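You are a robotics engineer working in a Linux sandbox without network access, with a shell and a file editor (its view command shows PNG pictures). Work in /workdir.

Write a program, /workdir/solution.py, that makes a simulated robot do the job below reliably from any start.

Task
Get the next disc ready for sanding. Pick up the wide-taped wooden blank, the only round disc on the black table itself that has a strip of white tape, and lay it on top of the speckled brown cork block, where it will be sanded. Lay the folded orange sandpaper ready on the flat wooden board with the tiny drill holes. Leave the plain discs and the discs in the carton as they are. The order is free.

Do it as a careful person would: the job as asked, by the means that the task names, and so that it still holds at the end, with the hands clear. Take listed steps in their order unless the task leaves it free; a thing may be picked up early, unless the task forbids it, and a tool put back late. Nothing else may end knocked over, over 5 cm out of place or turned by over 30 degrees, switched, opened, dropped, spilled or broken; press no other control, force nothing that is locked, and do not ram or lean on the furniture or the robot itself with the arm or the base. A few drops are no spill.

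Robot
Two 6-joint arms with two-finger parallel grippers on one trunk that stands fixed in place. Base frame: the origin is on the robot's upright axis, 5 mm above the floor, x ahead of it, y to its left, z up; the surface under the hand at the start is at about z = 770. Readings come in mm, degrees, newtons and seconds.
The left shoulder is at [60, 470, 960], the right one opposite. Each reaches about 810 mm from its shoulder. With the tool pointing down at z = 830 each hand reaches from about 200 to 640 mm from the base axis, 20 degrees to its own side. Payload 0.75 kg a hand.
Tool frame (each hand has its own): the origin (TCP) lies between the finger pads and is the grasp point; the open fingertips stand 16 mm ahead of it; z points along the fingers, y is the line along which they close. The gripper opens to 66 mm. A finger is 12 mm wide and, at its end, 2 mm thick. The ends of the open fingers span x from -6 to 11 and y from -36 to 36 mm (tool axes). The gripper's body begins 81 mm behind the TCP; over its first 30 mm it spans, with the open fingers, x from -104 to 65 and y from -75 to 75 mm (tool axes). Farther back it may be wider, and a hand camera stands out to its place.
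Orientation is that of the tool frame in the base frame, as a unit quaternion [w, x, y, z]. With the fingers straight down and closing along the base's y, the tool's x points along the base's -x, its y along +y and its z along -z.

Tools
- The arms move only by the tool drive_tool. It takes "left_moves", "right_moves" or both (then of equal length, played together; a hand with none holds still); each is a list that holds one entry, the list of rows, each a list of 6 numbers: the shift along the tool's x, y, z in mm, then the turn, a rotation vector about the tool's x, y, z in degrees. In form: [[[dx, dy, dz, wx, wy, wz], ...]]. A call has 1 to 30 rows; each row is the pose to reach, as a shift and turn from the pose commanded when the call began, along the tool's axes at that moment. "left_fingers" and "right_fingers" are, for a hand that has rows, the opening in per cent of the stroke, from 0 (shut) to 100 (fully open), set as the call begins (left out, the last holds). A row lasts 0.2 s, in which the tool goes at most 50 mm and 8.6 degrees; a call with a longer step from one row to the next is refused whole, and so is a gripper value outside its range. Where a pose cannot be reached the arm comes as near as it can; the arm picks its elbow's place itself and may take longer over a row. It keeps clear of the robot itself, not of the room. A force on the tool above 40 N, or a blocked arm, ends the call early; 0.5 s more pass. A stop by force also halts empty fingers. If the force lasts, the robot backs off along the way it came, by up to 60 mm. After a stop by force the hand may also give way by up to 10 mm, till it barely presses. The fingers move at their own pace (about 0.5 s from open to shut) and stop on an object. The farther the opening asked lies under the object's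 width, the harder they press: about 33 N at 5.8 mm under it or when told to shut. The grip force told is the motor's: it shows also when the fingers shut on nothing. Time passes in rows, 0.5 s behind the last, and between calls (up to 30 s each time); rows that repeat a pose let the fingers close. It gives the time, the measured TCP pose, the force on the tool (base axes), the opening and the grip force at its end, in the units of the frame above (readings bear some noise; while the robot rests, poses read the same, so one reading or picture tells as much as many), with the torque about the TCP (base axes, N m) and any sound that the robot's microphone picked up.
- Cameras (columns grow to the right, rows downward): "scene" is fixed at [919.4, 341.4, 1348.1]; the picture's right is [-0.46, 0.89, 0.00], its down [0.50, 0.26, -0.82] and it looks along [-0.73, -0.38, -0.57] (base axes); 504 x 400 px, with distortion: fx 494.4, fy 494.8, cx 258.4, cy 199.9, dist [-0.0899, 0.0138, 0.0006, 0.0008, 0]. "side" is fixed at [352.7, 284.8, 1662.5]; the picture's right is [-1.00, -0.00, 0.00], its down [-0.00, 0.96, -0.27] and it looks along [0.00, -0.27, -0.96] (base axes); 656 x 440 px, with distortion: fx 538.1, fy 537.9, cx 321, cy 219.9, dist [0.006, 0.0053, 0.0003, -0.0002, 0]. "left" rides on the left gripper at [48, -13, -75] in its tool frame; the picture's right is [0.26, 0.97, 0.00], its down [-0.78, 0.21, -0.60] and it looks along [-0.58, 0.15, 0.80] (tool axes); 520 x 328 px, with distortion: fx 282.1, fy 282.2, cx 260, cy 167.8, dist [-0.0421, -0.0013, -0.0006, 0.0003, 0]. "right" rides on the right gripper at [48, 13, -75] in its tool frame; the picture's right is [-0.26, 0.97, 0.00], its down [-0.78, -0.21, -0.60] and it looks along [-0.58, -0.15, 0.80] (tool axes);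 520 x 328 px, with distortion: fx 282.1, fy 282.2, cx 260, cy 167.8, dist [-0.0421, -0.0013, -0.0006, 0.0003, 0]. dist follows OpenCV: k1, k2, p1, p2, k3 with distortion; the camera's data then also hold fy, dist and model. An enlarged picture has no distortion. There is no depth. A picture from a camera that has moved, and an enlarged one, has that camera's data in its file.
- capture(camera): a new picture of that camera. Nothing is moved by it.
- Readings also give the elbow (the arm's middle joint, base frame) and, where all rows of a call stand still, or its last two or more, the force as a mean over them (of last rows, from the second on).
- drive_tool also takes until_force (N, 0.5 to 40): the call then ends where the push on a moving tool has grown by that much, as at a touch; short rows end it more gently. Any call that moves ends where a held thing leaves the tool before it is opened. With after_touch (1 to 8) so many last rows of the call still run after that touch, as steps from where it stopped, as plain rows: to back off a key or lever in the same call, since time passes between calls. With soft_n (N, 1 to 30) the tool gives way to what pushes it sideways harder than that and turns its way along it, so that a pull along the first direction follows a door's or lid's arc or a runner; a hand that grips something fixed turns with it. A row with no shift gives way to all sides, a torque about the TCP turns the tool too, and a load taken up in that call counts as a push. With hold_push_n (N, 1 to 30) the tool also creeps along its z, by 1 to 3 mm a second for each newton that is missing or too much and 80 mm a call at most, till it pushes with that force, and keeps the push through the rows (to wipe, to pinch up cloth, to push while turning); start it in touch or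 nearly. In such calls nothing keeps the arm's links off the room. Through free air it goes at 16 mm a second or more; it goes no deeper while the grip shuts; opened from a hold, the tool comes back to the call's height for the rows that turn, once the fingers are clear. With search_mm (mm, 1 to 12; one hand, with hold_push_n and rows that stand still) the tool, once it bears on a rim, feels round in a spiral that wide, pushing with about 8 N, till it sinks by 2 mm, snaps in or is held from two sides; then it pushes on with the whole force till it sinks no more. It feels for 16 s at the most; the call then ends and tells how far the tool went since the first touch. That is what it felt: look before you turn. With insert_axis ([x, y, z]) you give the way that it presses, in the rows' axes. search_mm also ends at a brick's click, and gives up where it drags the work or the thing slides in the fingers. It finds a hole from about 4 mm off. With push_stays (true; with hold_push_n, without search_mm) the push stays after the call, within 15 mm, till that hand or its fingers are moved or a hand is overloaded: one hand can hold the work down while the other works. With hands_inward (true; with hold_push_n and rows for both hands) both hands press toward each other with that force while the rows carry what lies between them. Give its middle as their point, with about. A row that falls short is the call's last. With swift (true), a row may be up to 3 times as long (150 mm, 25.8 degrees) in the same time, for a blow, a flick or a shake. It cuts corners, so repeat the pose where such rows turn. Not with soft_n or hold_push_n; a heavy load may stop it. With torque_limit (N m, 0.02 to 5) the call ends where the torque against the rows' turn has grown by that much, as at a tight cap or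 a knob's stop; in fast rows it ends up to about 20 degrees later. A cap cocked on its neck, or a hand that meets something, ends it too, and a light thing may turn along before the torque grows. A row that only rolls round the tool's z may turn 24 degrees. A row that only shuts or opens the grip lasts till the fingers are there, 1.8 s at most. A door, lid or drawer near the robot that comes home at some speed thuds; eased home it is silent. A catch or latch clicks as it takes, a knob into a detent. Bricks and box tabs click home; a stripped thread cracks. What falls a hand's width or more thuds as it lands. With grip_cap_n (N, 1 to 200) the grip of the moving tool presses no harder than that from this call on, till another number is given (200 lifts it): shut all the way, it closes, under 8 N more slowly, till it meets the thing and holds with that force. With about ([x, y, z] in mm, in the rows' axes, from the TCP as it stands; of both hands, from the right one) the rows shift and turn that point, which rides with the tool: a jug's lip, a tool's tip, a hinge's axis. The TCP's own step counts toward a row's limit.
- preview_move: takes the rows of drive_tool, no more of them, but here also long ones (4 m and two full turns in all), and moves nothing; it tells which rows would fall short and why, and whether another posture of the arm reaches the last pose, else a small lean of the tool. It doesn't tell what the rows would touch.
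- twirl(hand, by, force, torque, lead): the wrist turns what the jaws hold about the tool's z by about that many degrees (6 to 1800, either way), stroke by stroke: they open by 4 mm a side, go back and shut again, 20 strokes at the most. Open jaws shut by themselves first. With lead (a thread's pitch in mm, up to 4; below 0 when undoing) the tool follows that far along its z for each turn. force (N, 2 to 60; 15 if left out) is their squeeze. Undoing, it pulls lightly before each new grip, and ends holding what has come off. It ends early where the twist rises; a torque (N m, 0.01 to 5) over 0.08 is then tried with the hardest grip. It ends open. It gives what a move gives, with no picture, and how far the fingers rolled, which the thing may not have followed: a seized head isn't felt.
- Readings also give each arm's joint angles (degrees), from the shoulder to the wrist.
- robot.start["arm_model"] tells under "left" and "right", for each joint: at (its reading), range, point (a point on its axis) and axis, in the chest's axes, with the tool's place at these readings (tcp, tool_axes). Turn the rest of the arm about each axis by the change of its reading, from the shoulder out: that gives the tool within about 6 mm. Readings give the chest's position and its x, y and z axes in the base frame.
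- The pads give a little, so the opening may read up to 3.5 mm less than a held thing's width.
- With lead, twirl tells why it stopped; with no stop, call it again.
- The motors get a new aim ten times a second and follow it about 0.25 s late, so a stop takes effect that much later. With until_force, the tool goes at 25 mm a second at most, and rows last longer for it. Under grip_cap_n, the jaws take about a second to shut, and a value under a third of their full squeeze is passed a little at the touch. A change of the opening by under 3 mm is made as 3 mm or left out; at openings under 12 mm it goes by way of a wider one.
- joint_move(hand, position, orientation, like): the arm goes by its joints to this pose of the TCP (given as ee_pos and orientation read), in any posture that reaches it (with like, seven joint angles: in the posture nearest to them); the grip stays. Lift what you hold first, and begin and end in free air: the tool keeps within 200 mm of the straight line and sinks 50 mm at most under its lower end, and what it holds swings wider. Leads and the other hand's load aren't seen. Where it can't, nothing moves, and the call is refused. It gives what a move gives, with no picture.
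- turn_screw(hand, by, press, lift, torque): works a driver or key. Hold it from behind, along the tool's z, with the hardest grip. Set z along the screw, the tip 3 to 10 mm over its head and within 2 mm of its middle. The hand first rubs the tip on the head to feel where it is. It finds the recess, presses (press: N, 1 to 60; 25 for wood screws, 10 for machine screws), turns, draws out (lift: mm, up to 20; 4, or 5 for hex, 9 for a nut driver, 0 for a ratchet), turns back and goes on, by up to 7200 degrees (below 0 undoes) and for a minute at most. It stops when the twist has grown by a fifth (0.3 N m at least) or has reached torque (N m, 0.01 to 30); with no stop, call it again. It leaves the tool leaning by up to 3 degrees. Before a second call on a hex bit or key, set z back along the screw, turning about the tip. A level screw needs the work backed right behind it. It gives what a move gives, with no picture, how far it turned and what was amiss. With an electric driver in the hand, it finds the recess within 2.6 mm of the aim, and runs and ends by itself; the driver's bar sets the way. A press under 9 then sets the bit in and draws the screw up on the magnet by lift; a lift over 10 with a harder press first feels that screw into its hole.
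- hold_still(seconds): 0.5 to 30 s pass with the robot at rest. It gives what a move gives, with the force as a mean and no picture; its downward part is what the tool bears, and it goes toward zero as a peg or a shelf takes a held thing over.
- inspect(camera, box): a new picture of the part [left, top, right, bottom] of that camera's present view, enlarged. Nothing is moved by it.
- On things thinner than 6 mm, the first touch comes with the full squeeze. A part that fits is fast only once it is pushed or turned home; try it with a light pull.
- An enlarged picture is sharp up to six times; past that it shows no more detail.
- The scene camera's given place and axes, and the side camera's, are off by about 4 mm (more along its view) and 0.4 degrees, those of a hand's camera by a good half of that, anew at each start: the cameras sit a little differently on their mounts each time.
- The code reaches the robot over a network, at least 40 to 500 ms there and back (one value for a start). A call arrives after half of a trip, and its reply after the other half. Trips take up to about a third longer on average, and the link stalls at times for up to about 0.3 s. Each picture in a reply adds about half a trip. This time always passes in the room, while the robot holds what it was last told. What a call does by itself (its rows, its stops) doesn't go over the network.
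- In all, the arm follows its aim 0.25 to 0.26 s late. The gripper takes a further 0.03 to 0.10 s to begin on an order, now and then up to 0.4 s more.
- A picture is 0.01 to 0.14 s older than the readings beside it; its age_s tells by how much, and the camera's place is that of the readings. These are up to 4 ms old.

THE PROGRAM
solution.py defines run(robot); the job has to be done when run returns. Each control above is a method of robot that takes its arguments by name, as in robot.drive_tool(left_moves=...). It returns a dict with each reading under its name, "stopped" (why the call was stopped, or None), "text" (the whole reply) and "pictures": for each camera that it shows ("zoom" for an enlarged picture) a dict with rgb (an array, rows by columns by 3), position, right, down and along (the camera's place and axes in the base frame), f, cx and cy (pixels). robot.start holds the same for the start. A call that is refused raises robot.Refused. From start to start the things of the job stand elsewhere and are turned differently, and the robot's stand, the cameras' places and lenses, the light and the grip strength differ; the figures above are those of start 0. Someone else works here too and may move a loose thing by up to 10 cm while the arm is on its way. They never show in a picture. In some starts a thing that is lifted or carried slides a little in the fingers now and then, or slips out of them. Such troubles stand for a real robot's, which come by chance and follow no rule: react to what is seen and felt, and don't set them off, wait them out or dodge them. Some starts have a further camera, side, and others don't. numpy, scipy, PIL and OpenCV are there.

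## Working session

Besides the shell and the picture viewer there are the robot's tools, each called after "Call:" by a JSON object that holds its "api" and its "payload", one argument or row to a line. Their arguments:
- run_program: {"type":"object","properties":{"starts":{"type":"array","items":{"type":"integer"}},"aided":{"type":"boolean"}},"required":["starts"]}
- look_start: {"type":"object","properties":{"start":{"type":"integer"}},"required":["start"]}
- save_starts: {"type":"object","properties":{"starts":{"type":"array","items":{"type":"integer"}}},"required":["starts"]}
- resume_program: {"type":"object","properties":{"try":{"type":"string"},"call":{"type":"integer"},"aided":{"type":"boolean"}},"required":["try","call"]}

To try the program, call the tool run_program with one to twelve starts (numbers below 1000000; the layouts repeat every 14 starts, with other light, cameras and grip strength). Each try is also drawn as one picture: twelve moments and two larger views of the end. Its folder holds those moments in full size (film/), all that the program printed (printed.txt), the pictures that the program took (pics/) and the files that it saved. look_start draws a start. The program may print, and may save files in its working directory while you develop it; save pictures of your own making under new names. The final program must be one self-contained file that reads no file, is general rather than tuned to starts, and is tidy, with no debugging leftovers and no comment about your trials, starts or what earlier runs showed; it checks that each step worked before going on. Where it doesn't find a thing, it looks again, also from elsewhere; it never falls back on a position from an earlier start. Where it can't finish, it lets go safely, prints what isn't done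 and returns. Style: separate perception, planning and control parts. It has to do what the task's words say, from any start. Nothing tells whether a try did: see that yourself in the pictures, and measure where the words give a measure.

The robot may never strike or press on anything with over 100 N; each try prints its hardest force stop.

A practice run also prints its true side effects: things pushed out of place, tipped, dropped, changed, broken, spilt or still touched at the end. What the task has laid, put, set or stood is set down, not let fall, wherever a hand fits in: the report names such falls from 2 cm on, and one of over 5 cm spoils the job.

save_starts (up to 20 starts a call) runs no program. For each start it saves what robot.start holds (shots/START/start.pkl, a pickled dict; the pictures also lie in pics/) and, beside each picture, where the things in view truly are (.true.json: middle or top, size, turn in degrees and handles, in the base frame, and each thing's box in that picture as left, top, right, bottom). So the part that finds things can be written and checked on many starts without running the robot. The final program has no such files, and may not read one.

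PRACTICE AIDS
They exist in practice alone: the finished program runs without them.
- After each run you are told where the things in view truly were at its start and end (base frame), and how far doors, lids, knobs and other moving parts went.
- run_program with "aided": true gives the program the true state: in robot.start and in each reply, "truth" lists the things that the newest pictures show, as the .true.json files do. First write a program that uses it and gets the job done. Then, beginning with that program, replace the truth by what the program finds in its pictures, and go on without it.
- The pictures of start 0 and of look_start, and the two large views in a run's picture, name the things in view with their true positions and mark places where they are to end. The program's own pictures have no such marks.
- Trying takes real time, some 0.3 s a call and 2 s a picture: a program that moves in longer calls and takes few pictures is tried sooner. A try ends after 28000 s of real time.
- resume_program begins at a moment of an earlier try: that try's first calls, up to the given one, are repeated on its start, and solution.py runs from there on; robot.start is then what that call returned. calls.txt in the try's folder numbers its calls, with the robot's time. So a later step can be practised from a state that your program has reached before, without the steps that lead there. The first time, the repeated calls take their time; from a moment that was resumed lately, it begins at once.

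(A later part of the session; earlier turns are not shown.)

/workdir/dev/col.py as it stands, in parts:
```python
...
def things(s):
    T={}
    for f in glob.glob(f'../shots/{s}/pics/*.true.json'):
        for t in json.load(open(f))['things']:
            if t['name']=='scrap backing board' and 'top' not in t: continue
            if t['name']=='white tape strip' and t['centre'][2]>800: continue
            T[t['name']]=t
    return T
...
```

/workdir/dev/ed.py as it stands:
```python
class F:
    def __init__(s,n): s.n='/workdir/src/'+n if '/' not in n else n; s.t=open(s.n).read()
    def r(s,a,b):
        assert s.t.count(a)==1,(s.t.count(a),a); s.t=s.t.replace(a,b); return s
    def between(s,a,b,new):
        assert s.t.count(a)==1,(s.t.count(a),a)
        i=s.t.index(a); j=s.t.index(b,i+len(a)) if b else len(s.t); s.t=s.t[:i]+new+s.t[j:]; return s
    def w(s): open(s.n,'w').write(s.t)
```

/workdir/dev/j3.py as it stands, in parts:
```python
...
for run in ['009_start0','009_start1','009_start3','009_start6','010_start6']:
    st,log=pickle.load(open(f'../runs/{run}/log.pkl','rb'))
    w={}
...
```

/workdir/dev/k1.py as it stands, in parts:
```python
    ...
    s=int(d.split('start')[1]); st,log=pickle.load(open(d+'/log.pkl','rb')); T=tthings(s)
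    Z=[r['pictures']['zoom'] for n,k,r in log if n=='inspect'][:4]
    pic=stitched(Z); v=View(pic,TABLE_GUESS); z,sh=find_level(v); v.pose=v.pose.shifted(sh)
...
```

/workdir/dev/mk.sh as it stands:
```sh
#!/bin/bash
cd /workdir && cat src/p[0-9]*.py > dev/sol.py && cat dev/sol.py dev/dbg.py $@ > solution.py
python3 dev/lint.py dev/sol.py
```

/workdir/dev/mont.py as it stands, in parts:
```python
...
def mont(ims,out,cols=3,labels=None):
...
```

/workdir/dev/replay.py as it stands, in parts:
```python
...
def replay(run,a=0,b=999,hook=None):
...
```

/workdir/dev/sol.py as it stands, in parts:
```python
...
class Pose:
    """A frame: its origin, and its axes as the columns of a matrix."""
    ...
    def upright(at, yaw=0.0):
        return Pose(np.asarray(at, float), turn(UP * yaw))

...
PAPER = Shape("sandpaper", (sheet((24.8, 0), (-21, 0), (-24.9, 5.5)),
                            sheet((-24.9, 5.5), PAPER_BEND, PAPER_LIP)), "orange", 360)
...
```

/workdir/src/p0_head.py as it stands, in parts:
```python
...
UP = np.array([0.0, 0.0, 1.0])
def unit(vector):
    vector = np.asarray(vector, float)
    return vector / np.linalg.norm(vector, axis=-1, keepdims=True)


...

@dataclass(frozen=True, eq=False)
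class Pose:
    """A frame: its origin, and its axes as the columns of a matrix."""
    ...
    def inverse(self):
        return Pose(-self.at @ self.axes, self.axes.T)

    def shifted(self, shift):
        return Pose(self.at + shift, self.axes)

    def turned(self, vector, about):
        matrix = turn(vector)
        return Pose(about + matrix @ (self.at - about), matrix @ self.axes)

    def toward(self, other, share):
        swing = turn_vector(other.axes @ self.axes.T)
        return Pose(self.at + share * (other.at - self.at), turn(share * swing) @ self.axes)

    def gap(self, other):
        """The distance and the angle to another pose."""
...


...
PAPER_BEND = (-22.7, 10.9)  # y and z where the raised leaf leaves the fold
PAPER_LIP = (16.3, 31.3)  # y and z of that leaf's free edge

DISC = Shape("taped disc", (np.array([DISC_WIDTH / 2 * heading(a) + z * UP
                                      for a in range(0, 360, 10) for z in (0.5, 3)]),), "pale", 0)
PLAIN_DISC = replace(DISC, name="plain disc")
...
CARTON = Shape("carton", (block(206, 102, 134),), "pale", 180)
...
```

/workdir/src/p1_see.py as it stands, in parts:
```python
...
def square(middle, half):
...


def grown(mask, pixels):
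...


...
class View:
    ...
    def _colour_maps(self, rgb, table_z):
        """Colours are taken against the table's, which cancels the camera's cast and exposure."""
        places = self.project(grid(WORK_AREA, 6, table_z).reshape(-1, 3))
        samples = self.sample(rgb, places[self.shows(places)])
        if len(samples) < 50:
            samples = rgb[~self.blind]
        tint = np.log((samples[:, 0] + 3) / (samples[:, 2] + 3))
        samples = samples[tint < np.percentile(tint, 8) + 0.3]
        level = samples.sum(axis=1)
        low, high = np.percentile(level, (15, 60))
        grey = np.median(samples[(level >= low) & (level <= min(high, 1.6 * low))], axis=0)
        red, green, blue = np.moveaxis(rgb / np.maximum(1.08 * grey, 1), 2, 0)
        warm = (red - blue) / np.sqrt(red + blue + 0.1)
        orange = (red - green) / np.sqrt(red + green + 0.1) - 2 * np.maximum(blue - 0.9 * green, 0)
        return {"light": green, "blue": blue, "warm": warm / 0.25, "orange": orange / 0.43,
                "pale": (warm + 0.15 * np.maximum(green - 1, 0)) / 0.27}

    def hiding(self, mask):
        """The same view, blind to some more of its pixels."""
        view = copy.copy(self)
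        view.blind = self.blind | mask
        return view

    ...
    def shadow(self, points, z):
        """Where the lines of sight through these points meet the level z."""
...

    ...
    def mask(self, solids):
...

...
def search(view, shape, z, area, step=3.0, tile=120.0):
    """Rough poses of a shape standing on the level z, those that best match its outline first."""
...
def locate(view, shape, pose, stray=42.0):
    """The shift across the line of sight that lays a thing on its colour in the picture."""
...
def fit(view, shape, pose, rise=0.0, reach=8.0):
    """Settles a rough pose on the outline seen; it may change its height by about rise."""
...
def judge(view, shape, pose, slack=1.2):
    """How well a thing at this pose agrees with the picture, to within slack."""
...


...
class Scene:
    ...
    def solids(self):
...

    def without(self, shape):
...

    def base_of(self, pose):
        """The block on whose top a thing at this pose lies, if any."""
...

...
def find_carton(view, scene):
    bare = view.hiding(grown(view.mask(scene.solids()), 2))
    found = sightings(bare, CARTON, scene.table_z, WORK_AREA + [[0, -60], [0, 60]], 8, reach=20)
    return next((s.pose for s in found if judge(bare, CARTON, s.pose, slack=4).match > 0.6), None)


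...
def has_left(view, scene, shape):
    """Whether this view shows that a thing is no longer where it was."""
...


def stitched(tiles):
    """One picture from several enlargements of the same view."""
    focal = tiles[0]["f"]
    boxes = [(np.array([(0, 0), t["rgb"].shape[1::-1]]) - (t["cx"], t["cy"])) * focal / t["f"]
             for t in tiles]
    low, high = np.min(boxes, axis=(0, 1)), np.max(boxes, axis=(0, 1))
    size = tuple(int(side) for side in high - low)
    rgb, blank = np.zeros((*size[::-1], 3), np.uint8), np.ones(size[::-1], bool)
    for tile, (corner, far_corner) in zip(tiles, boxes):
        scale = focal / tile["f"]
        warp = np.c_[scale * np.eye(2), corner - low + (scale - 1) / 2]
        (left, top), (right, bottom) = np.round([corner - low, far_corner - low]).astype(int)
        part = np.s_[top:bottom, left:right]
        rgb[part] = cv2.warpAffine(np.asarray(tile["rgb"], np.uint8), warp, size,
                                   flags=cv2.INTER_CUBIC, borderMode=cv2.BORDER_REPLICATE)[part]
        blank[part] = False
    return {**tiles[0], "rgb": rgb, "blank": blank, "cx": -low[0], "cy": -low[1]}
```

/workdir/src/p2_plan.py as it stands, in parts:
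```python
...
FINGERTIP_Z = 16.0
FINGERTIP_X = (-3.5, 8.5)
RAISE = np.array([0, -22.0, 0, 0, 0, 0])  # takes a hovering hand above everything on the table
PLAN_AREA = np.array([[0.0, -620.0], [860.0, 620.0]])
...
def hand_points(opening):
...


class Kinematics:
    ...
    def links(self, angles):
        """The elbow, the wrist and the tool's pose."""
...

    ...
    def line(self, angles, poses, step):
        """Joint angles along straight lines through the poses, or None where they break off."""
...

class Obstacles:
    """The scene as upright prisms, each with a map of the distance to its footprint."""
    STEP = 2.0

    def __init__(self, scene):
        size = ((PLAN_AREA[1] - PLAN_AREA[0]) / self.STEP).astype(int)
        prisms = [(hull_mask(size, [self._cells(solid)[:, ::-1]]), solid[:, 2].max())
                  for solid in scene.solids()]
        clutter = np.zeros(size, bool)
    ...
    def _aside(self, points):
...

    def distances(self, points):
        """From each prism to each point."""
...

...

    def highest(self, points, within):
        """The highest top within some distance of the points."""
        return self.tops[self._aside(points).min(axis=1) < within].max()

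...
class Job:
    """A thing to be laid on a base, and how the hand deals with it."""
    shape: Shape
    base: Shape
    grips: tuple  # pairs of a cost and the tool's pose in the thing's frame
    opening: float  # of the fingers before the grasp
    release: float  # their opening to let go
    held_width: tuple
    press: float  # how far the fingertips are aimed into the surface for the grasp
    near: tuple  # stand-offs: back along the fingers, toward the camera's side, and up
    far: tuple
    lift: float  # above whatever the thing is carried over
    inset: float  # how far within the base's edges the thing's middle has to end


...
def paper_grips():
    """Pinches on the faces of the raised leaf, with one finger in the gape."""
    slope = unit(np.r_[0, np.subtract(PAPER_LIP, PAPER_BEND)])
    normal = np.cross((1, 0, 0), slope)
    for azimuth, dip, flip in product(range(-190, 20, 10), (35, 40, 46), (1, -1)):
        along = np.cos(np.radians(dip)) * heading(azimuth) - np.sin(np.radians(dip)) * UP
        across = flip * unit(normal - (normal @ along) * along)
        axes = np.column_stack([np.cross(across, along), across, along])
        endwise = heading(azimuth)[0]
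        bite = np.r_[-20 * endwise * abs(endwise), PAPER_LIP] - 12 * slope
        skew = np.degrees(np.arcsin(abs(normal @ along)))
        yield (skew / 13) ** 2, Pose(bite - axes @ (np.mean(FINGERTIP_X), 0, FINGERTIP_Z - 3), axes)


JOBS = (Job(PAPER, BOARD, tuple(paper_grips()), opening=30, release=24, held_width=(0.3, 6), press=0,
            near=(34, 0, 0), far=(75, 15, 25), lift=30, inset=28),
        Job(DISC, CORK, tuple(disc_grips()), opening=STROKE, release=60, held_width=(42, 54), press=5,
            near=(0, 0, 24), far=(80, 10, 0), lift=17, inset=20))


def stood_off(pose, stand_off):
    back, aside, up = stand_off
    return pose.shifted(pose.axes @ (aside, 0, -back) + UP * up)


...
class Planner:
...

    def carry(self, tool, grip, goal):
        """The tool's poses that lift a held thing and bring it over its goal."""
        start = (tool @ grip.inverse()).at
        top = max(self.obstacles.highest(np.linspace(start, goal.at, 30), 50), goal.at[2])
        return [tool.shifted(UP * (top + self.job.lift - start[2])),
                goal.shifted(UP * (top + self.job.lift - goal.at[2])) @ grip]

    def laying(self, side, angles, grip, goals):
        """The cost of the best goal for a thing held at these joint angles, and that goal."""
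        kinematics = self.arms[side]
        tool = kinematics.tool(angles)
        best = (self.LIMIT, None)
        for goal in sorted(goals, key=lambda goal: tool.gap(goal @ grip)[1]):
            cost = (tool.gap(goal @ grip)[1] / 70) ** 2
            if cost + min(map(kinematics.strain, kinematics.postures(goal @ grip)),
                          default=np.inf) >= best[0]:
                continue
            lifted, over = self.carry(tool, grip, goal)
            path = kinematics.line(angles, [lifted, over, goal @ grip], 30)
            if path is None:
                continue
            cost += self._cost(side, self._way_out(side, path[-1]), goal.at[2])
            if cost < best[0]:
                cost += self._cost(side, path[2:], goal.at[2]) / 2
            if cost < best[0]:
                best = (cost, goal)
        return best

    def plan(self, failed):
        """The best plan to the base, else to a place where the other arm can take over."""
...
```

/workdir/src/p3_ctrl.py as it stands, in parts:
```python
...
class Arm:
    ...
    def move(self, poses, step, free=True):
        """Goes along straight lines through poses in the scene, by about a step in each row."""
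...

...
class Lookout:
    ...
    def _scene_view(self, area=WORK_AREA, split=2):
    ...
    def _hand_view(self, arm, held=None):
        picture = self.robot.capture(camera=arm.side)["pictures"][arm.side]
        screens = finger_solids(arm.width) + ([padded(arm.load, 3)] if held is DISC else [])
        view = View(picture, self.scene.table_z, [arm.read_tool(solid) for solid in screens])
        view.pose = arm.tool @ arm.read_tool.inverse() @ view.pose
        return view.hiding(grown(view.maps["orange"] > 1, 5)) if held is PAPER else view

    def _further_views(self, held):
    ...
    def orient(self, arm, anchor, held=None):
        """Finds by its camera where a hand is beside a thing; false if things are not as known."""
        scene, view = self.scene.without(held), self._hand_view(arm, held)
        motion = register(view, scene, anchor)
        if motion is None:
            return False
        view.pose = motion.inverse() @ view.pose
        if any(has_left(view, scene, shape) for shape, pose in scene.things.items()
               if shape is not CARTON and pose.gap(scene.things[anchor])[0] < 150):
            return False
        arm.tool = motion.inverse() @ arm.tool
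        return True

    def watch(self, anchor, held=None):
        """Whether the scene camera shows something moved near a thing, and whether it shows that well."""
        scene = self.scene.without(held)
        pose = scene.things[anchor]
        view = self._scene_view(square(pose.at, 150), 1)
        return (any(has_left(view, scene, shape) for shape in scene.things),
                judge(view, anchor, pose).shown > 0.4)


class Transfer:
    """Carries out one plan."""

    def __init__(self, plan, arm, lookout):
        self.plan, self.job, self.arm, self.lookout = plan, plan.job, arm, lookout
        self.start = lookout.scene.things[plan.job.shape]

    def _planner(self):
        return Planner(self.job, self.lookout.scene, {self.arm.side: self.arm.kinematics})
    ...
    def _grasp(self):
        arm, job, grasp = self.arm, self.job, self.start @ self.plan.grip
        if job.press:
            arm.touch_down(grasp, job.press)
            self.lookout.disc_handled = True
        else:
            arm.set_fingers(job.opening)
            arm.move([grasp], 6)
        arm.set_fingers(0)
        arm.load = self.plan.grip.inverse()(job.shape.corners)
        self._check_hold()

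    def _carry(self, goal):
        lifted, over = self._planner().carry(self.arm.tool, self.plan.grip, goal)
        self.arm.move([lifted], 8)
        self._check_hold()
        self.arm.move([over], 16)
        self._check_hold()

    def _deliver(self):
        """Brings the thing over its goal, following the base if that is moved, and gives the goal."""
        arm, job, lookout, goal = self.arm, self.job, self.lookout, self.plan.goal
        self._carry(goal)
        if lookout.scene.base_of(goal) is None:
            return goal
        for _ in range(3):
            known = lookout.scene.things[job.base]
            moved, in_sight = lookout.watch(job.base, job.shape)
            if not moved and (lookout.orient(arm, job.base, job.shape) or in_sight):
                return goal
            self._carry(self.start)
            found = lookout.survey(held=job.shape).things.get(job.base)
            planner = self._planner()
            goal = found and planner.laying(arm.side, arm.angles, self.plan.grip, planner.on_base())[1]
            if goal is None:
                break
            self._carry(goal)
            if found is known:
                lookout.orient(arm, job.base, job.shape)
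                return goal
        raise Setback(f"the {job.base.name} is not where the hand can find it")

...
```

```bash
cd /workdir; cat > /tmp/e.py <<'E'
from ed import F
F('p1_see.py').between('def sightings(','def find_block','''def fit_paper(view, rough):
    """The folded sheet looks much alike from all sides: takes the turn that covers most orange."""
    orange = np.clip(4 * (view.maps["orange"] - 1), -1, 1) * ~view.blind
    fits = []
    for quarter in range(0, 360, 90):
        pose = Pose.upright(rough.at, rough.yaw + quarter)
        at = view.shadow(pose.at + locate(view, PAPER, pose), pose.at[2])
        fits.append(fit(view, PAPER, Pose(at, pose.axes)))
    return max(fits, key=lambda seen: orange[view.mask(map(seen.pose, PAPER.parts))].sum())


def sightings(view, shape, z, area, count, rise=0.0, reach=8.0):
    """Fits of the likeliest few places of a shape, the best matched first."""
    found = [fit_paper(view, pose) if shape is PAPER else fit(view, shape, pose, rise, reach)
             for pose in search(view, shape, z, area)[:count]]
    return sorted((s for s in found if s.shown > 0.25), key=lambda s: -s.match * (1 + s.shown))


''').w()
E
PYTHONPATH=dev python3 /tmp/e.py; dev/mk.sh; cd dev; python3 k1.py | cut -c1-50 | tr '\n' ' '; cat > k2.py <<'E'
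from replay import *
I=[];L=[]
for a in sys.argv[1:]:
    run,n=a.split(':'); n=int(n)
    ims,lab,keep=replay(run,n,n); I+=ims; L+=[run+l for l in lab]
    st,log=pickle.load(open(f'../runs/{run}/log.pkl','rb'))
    I.append(list(log[n-1][2]['pictures'].values())[0]['rgb'][:,:,::-1].copy()); L.append('')
    I.append(cv2.resize(list(log[n-2][2]['pictures'].values())[0]['rgb'][:,:,::-1],(413,328))); L.append('')
mont(I,'m.png',3,L)
E
python3 k2.py 011_start0:19 011_start5:19 012_start12:21 011_start1:45
```

```text
6 True 0.93 az -53 ['A3488   -0.3 m0.96 e0.64 rms0 0 True 1.13 az 38 ['A3125   -0.1 m0.96 e0.59 rms0. 1 True 0.94 az -4 ['A3010    0.6 m0.94 e0.69 rms0. 2 True 0.93 az -169 ['A3286   -0.4 m0.91 e0.64 rms 3 True 1.19 az 42 ['A3301    0.8 m0.91 e0.59 rms0. 4 True 1.09 az -64 ['A3793   -0.1 m0.91 e0.54 rms0 5 True 1.15 az 47 ['A3285    0.6 m0.94 e0.58 rms0. 10 True 0.91 az -1 ['A3660   -0.4 m0.88 e0.80 rms1 11 True 0.82 az 131 ['A2706    0.5 m0.98 e0.60 rms 12 True 1.01 az 67 ['A3281    0.4 m0.96 e0.57 rms0 13 True 0.97 az 19 ['A3025    0.7 m0.94 e0.62 rms0 7 True 1.02 az -93 ['A4051    0.6 m0.93 e0.55 rms0 8 True 0.87 az -32 ['A3442   -0.1 m0.84 e0.85 rms1 9 True 1.15 az 36 ['A3521    0.1 m1.00 e0.51 rms0. Done: the taped disc lies on the cork block and the sandpaper on the drilled board.
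Done: the taped disc lies on the cork block and the sandpaper on the drilled board.
diverged at 8 drive_tool capture
Setback: a move was refused: replayed.
diverged at 51 inspect drive_tool
```

View /workdir/dev/m.png

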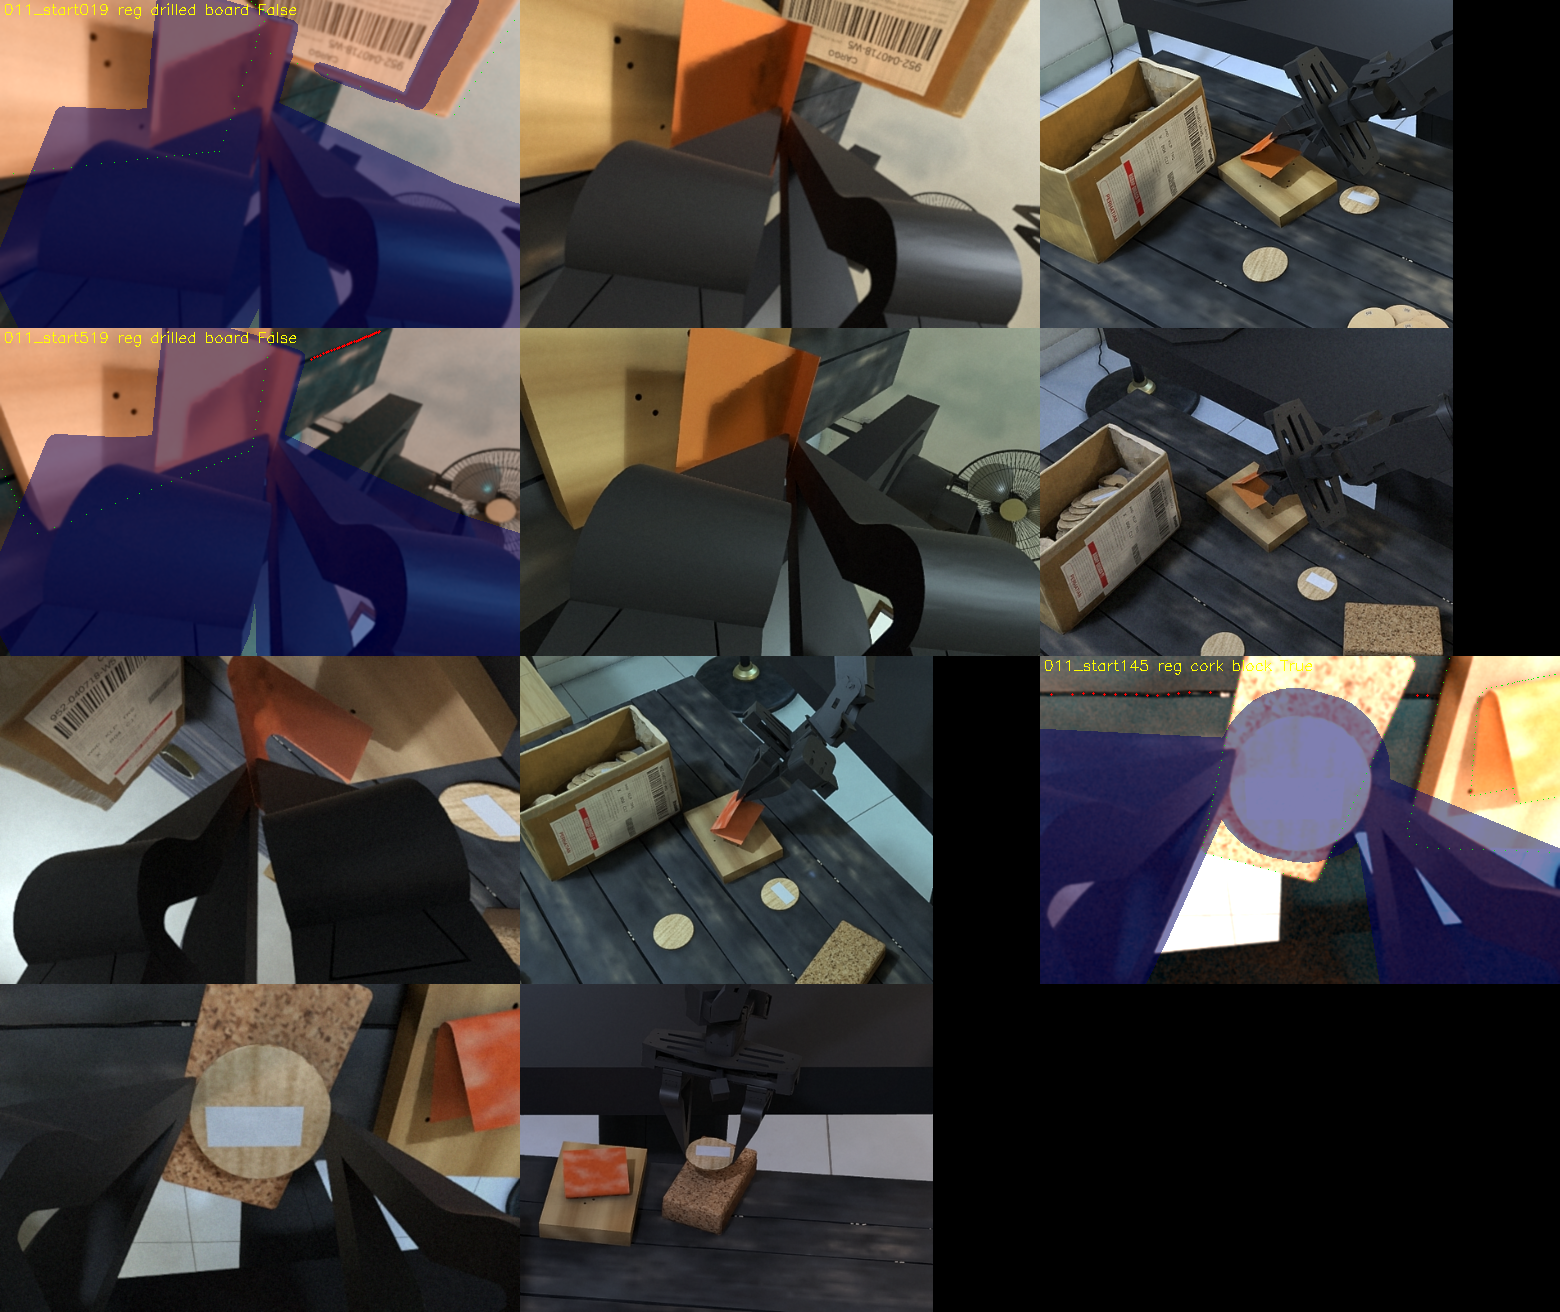

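```bash
cd /workdir; cat > /tmp/e.py <<'E'
from ed import F
f=F('p1_see.py')
f.between('        orange = (red - green)','    def hiding','''        orange = ((red - green) / np.maximum(np.sqrt(red + green + 0.1), 0.4 * (red + green))
                  - 2 * np.maximum(blue - 0.9 * green, 0))
        return {"light": green, "blue": blue, "warm": warm / 0.25, "orange": orange / 0.43,
                "pale": (warm + 0.15 * np.maximum(green - 1, 0)) / 0.27}

''')
f.r('''        """The same view, blind to some more of its pixels."""
        view = copy.copy(self)
        view.blind = self.blind | mask
''','''        """The same view, blind to these of its pixels instead."""
        view = copy.copy(self)
        view.blind = mask
''')
f.r('view.hiding(grown(view.mask(scene.solids()), 2))','view.hiding(view.blind | grown(view.mask(scene.solids()), 2))')
f.r('def stitched(','''def has_stayed(view, scene, shape):
    """Whether this view, between the arm's parts too, shows that a thing is where it was."""
    seen = judge(view.hiding(np.zeros(view.size, bool)), shape, scene.things[shape], slack=1.5)
    return seen.shown * seen.match > 0.35


def stitched(''')
f.w()
F('p0_head.py').r('''of that leaf's free edge
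''','''of that leaf's free edge
LEAF_SLOPE = unit(np.r_[0, np.subtract(PAPER_LIP, PAPER_BEND)])
LEAF_NORMAL = np.cross((1, 0, 0), LEAF_SLOPE)
''').w()
f=F('p2_plan.py')
f.r('''RAISE = np''','''LIFT = 15.0  # of a carried thing above whatever it passes
RAISE = np''')
f.between('    def highest(','@dataclass(frozen=True, eq=False)\nclass Job','''    def passing_height(self, tool, local):
        """The tool's height that takes points of it over what is low and near, or in their way."""
        points = tool(local)
        near = self._aside(points) < np.where(self.tops < self.tops.min() + 60, 30, 4)
        ground = np.where(near, self.tops, -np.inf).max(axis=0)
        return tool.at[2] + np.max(ground + LIFT * doubt(local) - points[:, 2])

    def clearance(self, kinematics, angles, opening, level):
        """The arm's least gap; the fingertips may come down to the level on which they work."""
        elbow, wrist, tool = kinematics.links(angles)
        local = hand_points(opening)
        gaps = self.distances(tool(local)) / doubt(local)
        gaps[(self.tops < level + 4) & (local[:, 2] > -30)] = np.inf
        return min(gaps.min(), (self.distances(np.linspace(elbow, wrist, 12)).min() - 40) / 2)


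''')
f.r('''class Obstacles:''','''def doubt(local):
    """How much less sure the places of points in the tool frame are than the fingertips'."""
    return 1 + np.maximum(FINGERTIP_Z - local[:, 2], 0) / 120


class Obstacles:''')
f.r('''    lift: float  # above whatever the thing is carried over
''','').r(' lift=30,','').r(' lift=17,','')
f.r('''    slope = unit(np.r_[0, np.subtract(PAPER_LIP, PAPER_BEND)])
    normal = np.cross((1, 0, 0), slope)
''','').r('unit(normal - (normal @ along) * along)','unit(LEAF_NORMAL - (LEAF_NORMAL @ along) * along)').r('12 * slope','12 * LEAF_SLOPE').r('abs(normal @ along)','abs(LEAF_NORMAL @ along)')
f.r('''def stood_off(''','''def load_of(shape, grip):
    """A held thing's corners in the tool frame; the jaws turn a pinched leaf into their plane."""
    held = grip.inverse()
    if shape is PAPER:
        normal = held.axes @ LEAF_NORMAL
        skew = np.degrees(np.cross(normal, (0, np.sign(normal[1]), 0)))
        held = held.turned(skew, UP * FINGERTIP_Z)
    return held(shape.corners)


def stood_off(''')
f.between('    def carry(','    def laying(','''    def carry(self, tool, grip, goal):
        """The tool's poses that lift a held thing and bring it, low, over its goal."""
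        local = np.vstack([load_of(self.job.shape, grip), hand_points(self.job.release)[::3]])
        count = 2 + int(np.max(np.divide(tool.gap(goal @ grip), (20, 10))))
        poses = [tool.toward(goal @ grip, share) for share in np.linspace(0, 1, count)]
        heights = [self.obstacles.passing_height(pose, local) for pose in poses]
        heights = ndimage.minimum_filter1d(ndimage.maximum_filter1d(heights, 5), 3)
        return [pose.shifted(UP * (z - pose.at[2])) for pose, z in zip(poses, heights)]

''')
f.r('''            lifted, over = self.carry(tool, grip, goal)
            path = kinematics.line(angles, [lifted, over, goal @ grip], 30)
            if path is None:
                continue
''','''            poses = self.carry(tool, grip, goal) + [goal @ grip]
            path = kinematics.line(angles, poses, 30)
            if path is None:
                continue
            cost += (np.ptp([pose.at[2] for pose in poses]) / 60) ** 2
''')
f.w()
f=F('p3_ctrl.py')
f.r('''        return view.hiding(grown(view.maps["orange"] > 1, 5)) if held is PAPER else view
''','''        if held is PAPER:
            return view.hiding(view.blind | grown(view.maps["orange"] > 1, 5))
        return view
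''')
f.r('''               if shape is not CARTON and pose.gap(scene.things[anchor])[0] < 150):''','''               if shape is not CARTON and scene.base_of(pose) is None
               and pose.gap(scene.things[anchor])[0] < 150):''')
f.between('    def watch(','class Transfer','''    def watch(self, anchor, held=None):
        """By the scene camera: whether anything near a thing has moved, and whether it has not."""
        scene = self.scene.without(held)
        view = self._scene_view(square(scene.things[anchor].at, 150), 1)
        return (any(has_left(view, scene, shape) for shape in scene.things),
                has_stayed(view, scene, anchor))


''')
f.r('self.plan.grip.inverse()(job.shape.corners)','load_of(job.shape, self.plan.grip)')
f.r('lifted, over = self._planner()','lifted, *onward = self._planner()').r('self.arm.move([over], 16)','self.arm.move(onward, 21)')
f.r('moved, in_sight =','moved, stayed =').r('or in_sight)','or stayed)')
f.w()
E
PYTHONPATH=dev python3 /tmp/e.py; dev/mk.sh; cd dev; cat t6.py; python3 t6.py | cut -c1-200
```

```text
from dv import *
def tscene(s):
    T=tthings(s); z=T[DISC].at[2]; P=T[PAPER]
    T[CARTON]=P@Pose.upright((-64,-161,0),-9.7)
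    cl=grid(square(P.at+[15,240,0],60),3.,z).reshape(-1,3)
    return Scene(z,T,[Pose.upright(P((-8,50,0)))],clutter=cl)
if __name__=='__main__':
  for s in range(14):
    d=pickle.load(open(f'../shots/{s}/start.pkl','rb')); sc=tscene(s)
    arms={k:Kinematics(d,k) for k in('left','right')}
    if s<2:
      for k,a in arms.items():
        q=np.array(d[k+'_joint angles'])[JOINTS]; print(a.tool(q).gap(rpose(d,k)),a.nearest(rpose(d,k),q)-q)
    for job in JOBS:
        t=time.time(); pl=Planner(job,sc,arms); p=pl.plan([])
        if p is None: print(s,job.shape.name,'NONE'); continue
        g=sc.things[job.shape]@p.grip; K=arms[p.side]; q=K.nearest(g,p.angles); z=p.grip.axes[:,2]
        q2=K.line(q,pl.carry(g,p.grip,p.goal)+[p.goal@p.grip],30)[-1]
        print(s,job.shape.name[:5],p.side,'cost %.1f az %.0f dip %.0f'%(p.cost,bearing(z) if job.shape is PAPER else p.grip.yaw,-np.degrees(np.arcsin(z[2]))),q.round(),q2.round(),'clr %.0f %.0f'%tuple(pl.obstacles.clearance(K,x,job.opening,l) for x,l in((q,sc.table_z),(q2,p.goal.at[2]))),'goalz %.0f'%(p.goal.at[2]-sc.table_z),'%.1fs'%(time.time()-t))
        sc.things[job.shape]=p.goal
(np.float64(0.41816004957780406), np.float64(0.10545975259339921)) [-0.  -0.  -0.1 -0.   0.   0.1]
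(np.float64(0.5869690154762158), np.float64(0.1189054333178497)) [-0. -0. -0. -0. -0.  0.]
0 sandp left cost 8.4 az -80 dip 35 [  42.   62.   54. -118.  -25.    9.] [  49.   49.   76. -101.  -31.  -17.] clr 8 13 goalz 18 0.8s
0 taped left cost 0.7 az -90 dip 78 [ 52.  47.  71.   9.  53. 137.] [ 25.  21. 112.  16.  43. 100.] clr 29 23 goalz 30 1.3s
(np.float64(0.4530766362981047), np.float64(0.1390937571204303)) [-0.  -0.   0.  -0.1 -0.1  0.1]
(np.float64(0.3206198463668717), np.float64(0.12427348412433645)) [ 0.  -0.  -0.   0.  -0.   0.1]
1 sandp right cost 10.3 az -20 dip 35 [ 55.  57.  64. 113. -57.  46.] [ 47.  23. 136. -34. -37. 132.] clr 7 13 goalz 18 6.5s
1 taped left cost 0.5 az -15 dip 78 [  55.   48.   70.  -10.   53. -135.] [  65.   35.   88.  -13.   51. -118.] clr 16 20 goalz 30 0.8s
2 sandp right cost 4.5 az -40 dip 46 [  52.   50.   70.  -51.   62. -141.] [  64.   35.   97.  -52.   62. -125.] clr 10 16 goalz 18 0.4s
2 taped right cost 0.5 az -90 dip 78 [ 52.  41.  80.  10.  49. -44.] [ 66.  48.  61.   6.  61. -31.] clr 13 25 goalz 30 2.5s
3 sandp right cost 5.3 az -20 dip 40 [ 49.  53.  67. -62.  45.  34.] [ 70.  37.  96. -56.  68.  66.] clr 12 21 goalz 18 0.5s
3 taped left cost 1.2 az -30 dip 78 [  54.   53.   57.   -6.   59. -153.] [  56.   26.  102.  -10.   43. -140.] clr 12 22 goalz 30 0.8s
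4 sandp left cost 2.6 az -80 dip 40 [34. 53. 69. 61. 24.  8.] [ 41.  41.  89.  68.  47. -26.] clr 14 11 goalz 18 0.7s
4 taped left cost 0.4 az -75 dip 90 [ 48.  44.  74.  -0.  62. 153.] [ 44.  26. 102.  -0.  52. 150.] clr 10 35 goalz 30 0.6s
5 sandp left cost 2.9 az -80 dip 40 [  41.   55.   63. -125.  -25.   16.] [  55.   43.   83. -110.  -34.  -12.] clr 14 17 goalz 18 0.6s
5 taped left cost 0.1 az -150 dip 90 [53. 47. 67. -0. 66. 83.] [43. 30. 93. -0. 57. 76.] clr 16 35 goalz 30 1.0s
6 sandp right cost 3.9 az -30 dip 40 [ 45.  51.  70. -62.  48.  35.] [ 71.  47.  74. -43.  88.  66.] clr 13 15 goalz 18 1.1s
6 taped right cost 9.6 az -165 dip 78 [50. 45. 73. -8. 53. 39.] [ 68.  46.  69. -11.  58.  58.] clr 13 16 goalz 0 2.5s
7 sandp right cost 5.1 az -20 dip 35 [ 50.  52.  72. -73.  43.  42.] [ 69.  40.  93. -50.  81.  75.] clr 8 12 goalz 18 1.5s
7 taped left cost 1.4 az -30 dip 78 [  55.   53.   56.   -6.   60. -152.] [  52.   17.  118.   -9.   35. -149.] clr 32 20 goalz 30 1.0s
8 sandp left cost 2.5 az -80 dip 40 [  36.   53.   68. -121.  -23.   11.] [  43.   44.   81. -111.  -33.  -10.] clr 14 23 goalz 18 0.5s
8 taped left cost 0.2 az -165 dip 90 [48. 46. 71. -0. 64. 63.] [ 52.  21. 110.  -0.  49.  66.] clr 17 32 goalz 30 1.0s
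9 sandp left cost 3.0 az -90 dip 35 [  39.   56.   68. -103.  -32.   -9.] [  53.   47.   82. -106.  -50.  -25.] clr 9 14 goalz 18 0.9s
9 taped left cost 0.2 az 180 dip 90 [55. 46. 74. -0. 61. 55.] [ 42.  14. 125.  -0.  41.  38.] clr 25 35 goalz 30 2.3s
10 sandp left cost 2.2 az -70 dip 40 [  35.   51.   70. -118.  -24.    2.] [ 52.  34. 102. -95. -31. -34.] clr 13 13 goalz 18 0.6s
10 taped left cost 0.1 az 180 dip 90 [44. 42. 77. -0. 61. 44.] [ 46.  19. 112.   0.  49.  44.] clr 23 35 goalz 30 0.8s
11 sandp left cost 4.6 az -80 dip 40 [  42.   57.   60. -129.  -24.   21.] [  50.   44.   83. -109.  -36.  -15.] clr 14 19 goalz 18 0.6s
11 taped left cost 0.2 az -90 dip 90 [ 54.  50.  63.  -0.  67. 144.] [ 45.  19. 115.  -0.  46. 137.] clr 16 35 goalz 30 1.0s
12 sandp right cost 6.9 az -30 dip 40 [  51.   57.   59.  -58.   54. -149.] [  61.   30.  111.  -80.   43. -119.] clr 9 23 goalz 18 0.6s
12 taped left cost 0.9 az -75 dip 78 [ 51.  52.  60.   6.  58. 154.] [ 41.  30.  95.   8.  45. 145.] clr 28 32 goalz 30 0.9s
13 sandp left cost 4.1 az -80 dip 40 [  45.   55.   64. -127.  -21.   20.] [  60.   49.   72. -116.  -34.   -2.] clr 14 12 goalz 18 1.4s
13 taped left cost 0.2 az -90 dip 90 [ 57.  49.  66.  -0.  66. 147.] [ 45.   9. 129.  -0.  41. 137.] clr 35 22 goalz 30 2.0s
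```

```bash
cd /workdir; for d in shots/*; do ls $d/pics | grep -q side || echo -n "$(basename $d) "; done
```

```text
(no output)
```

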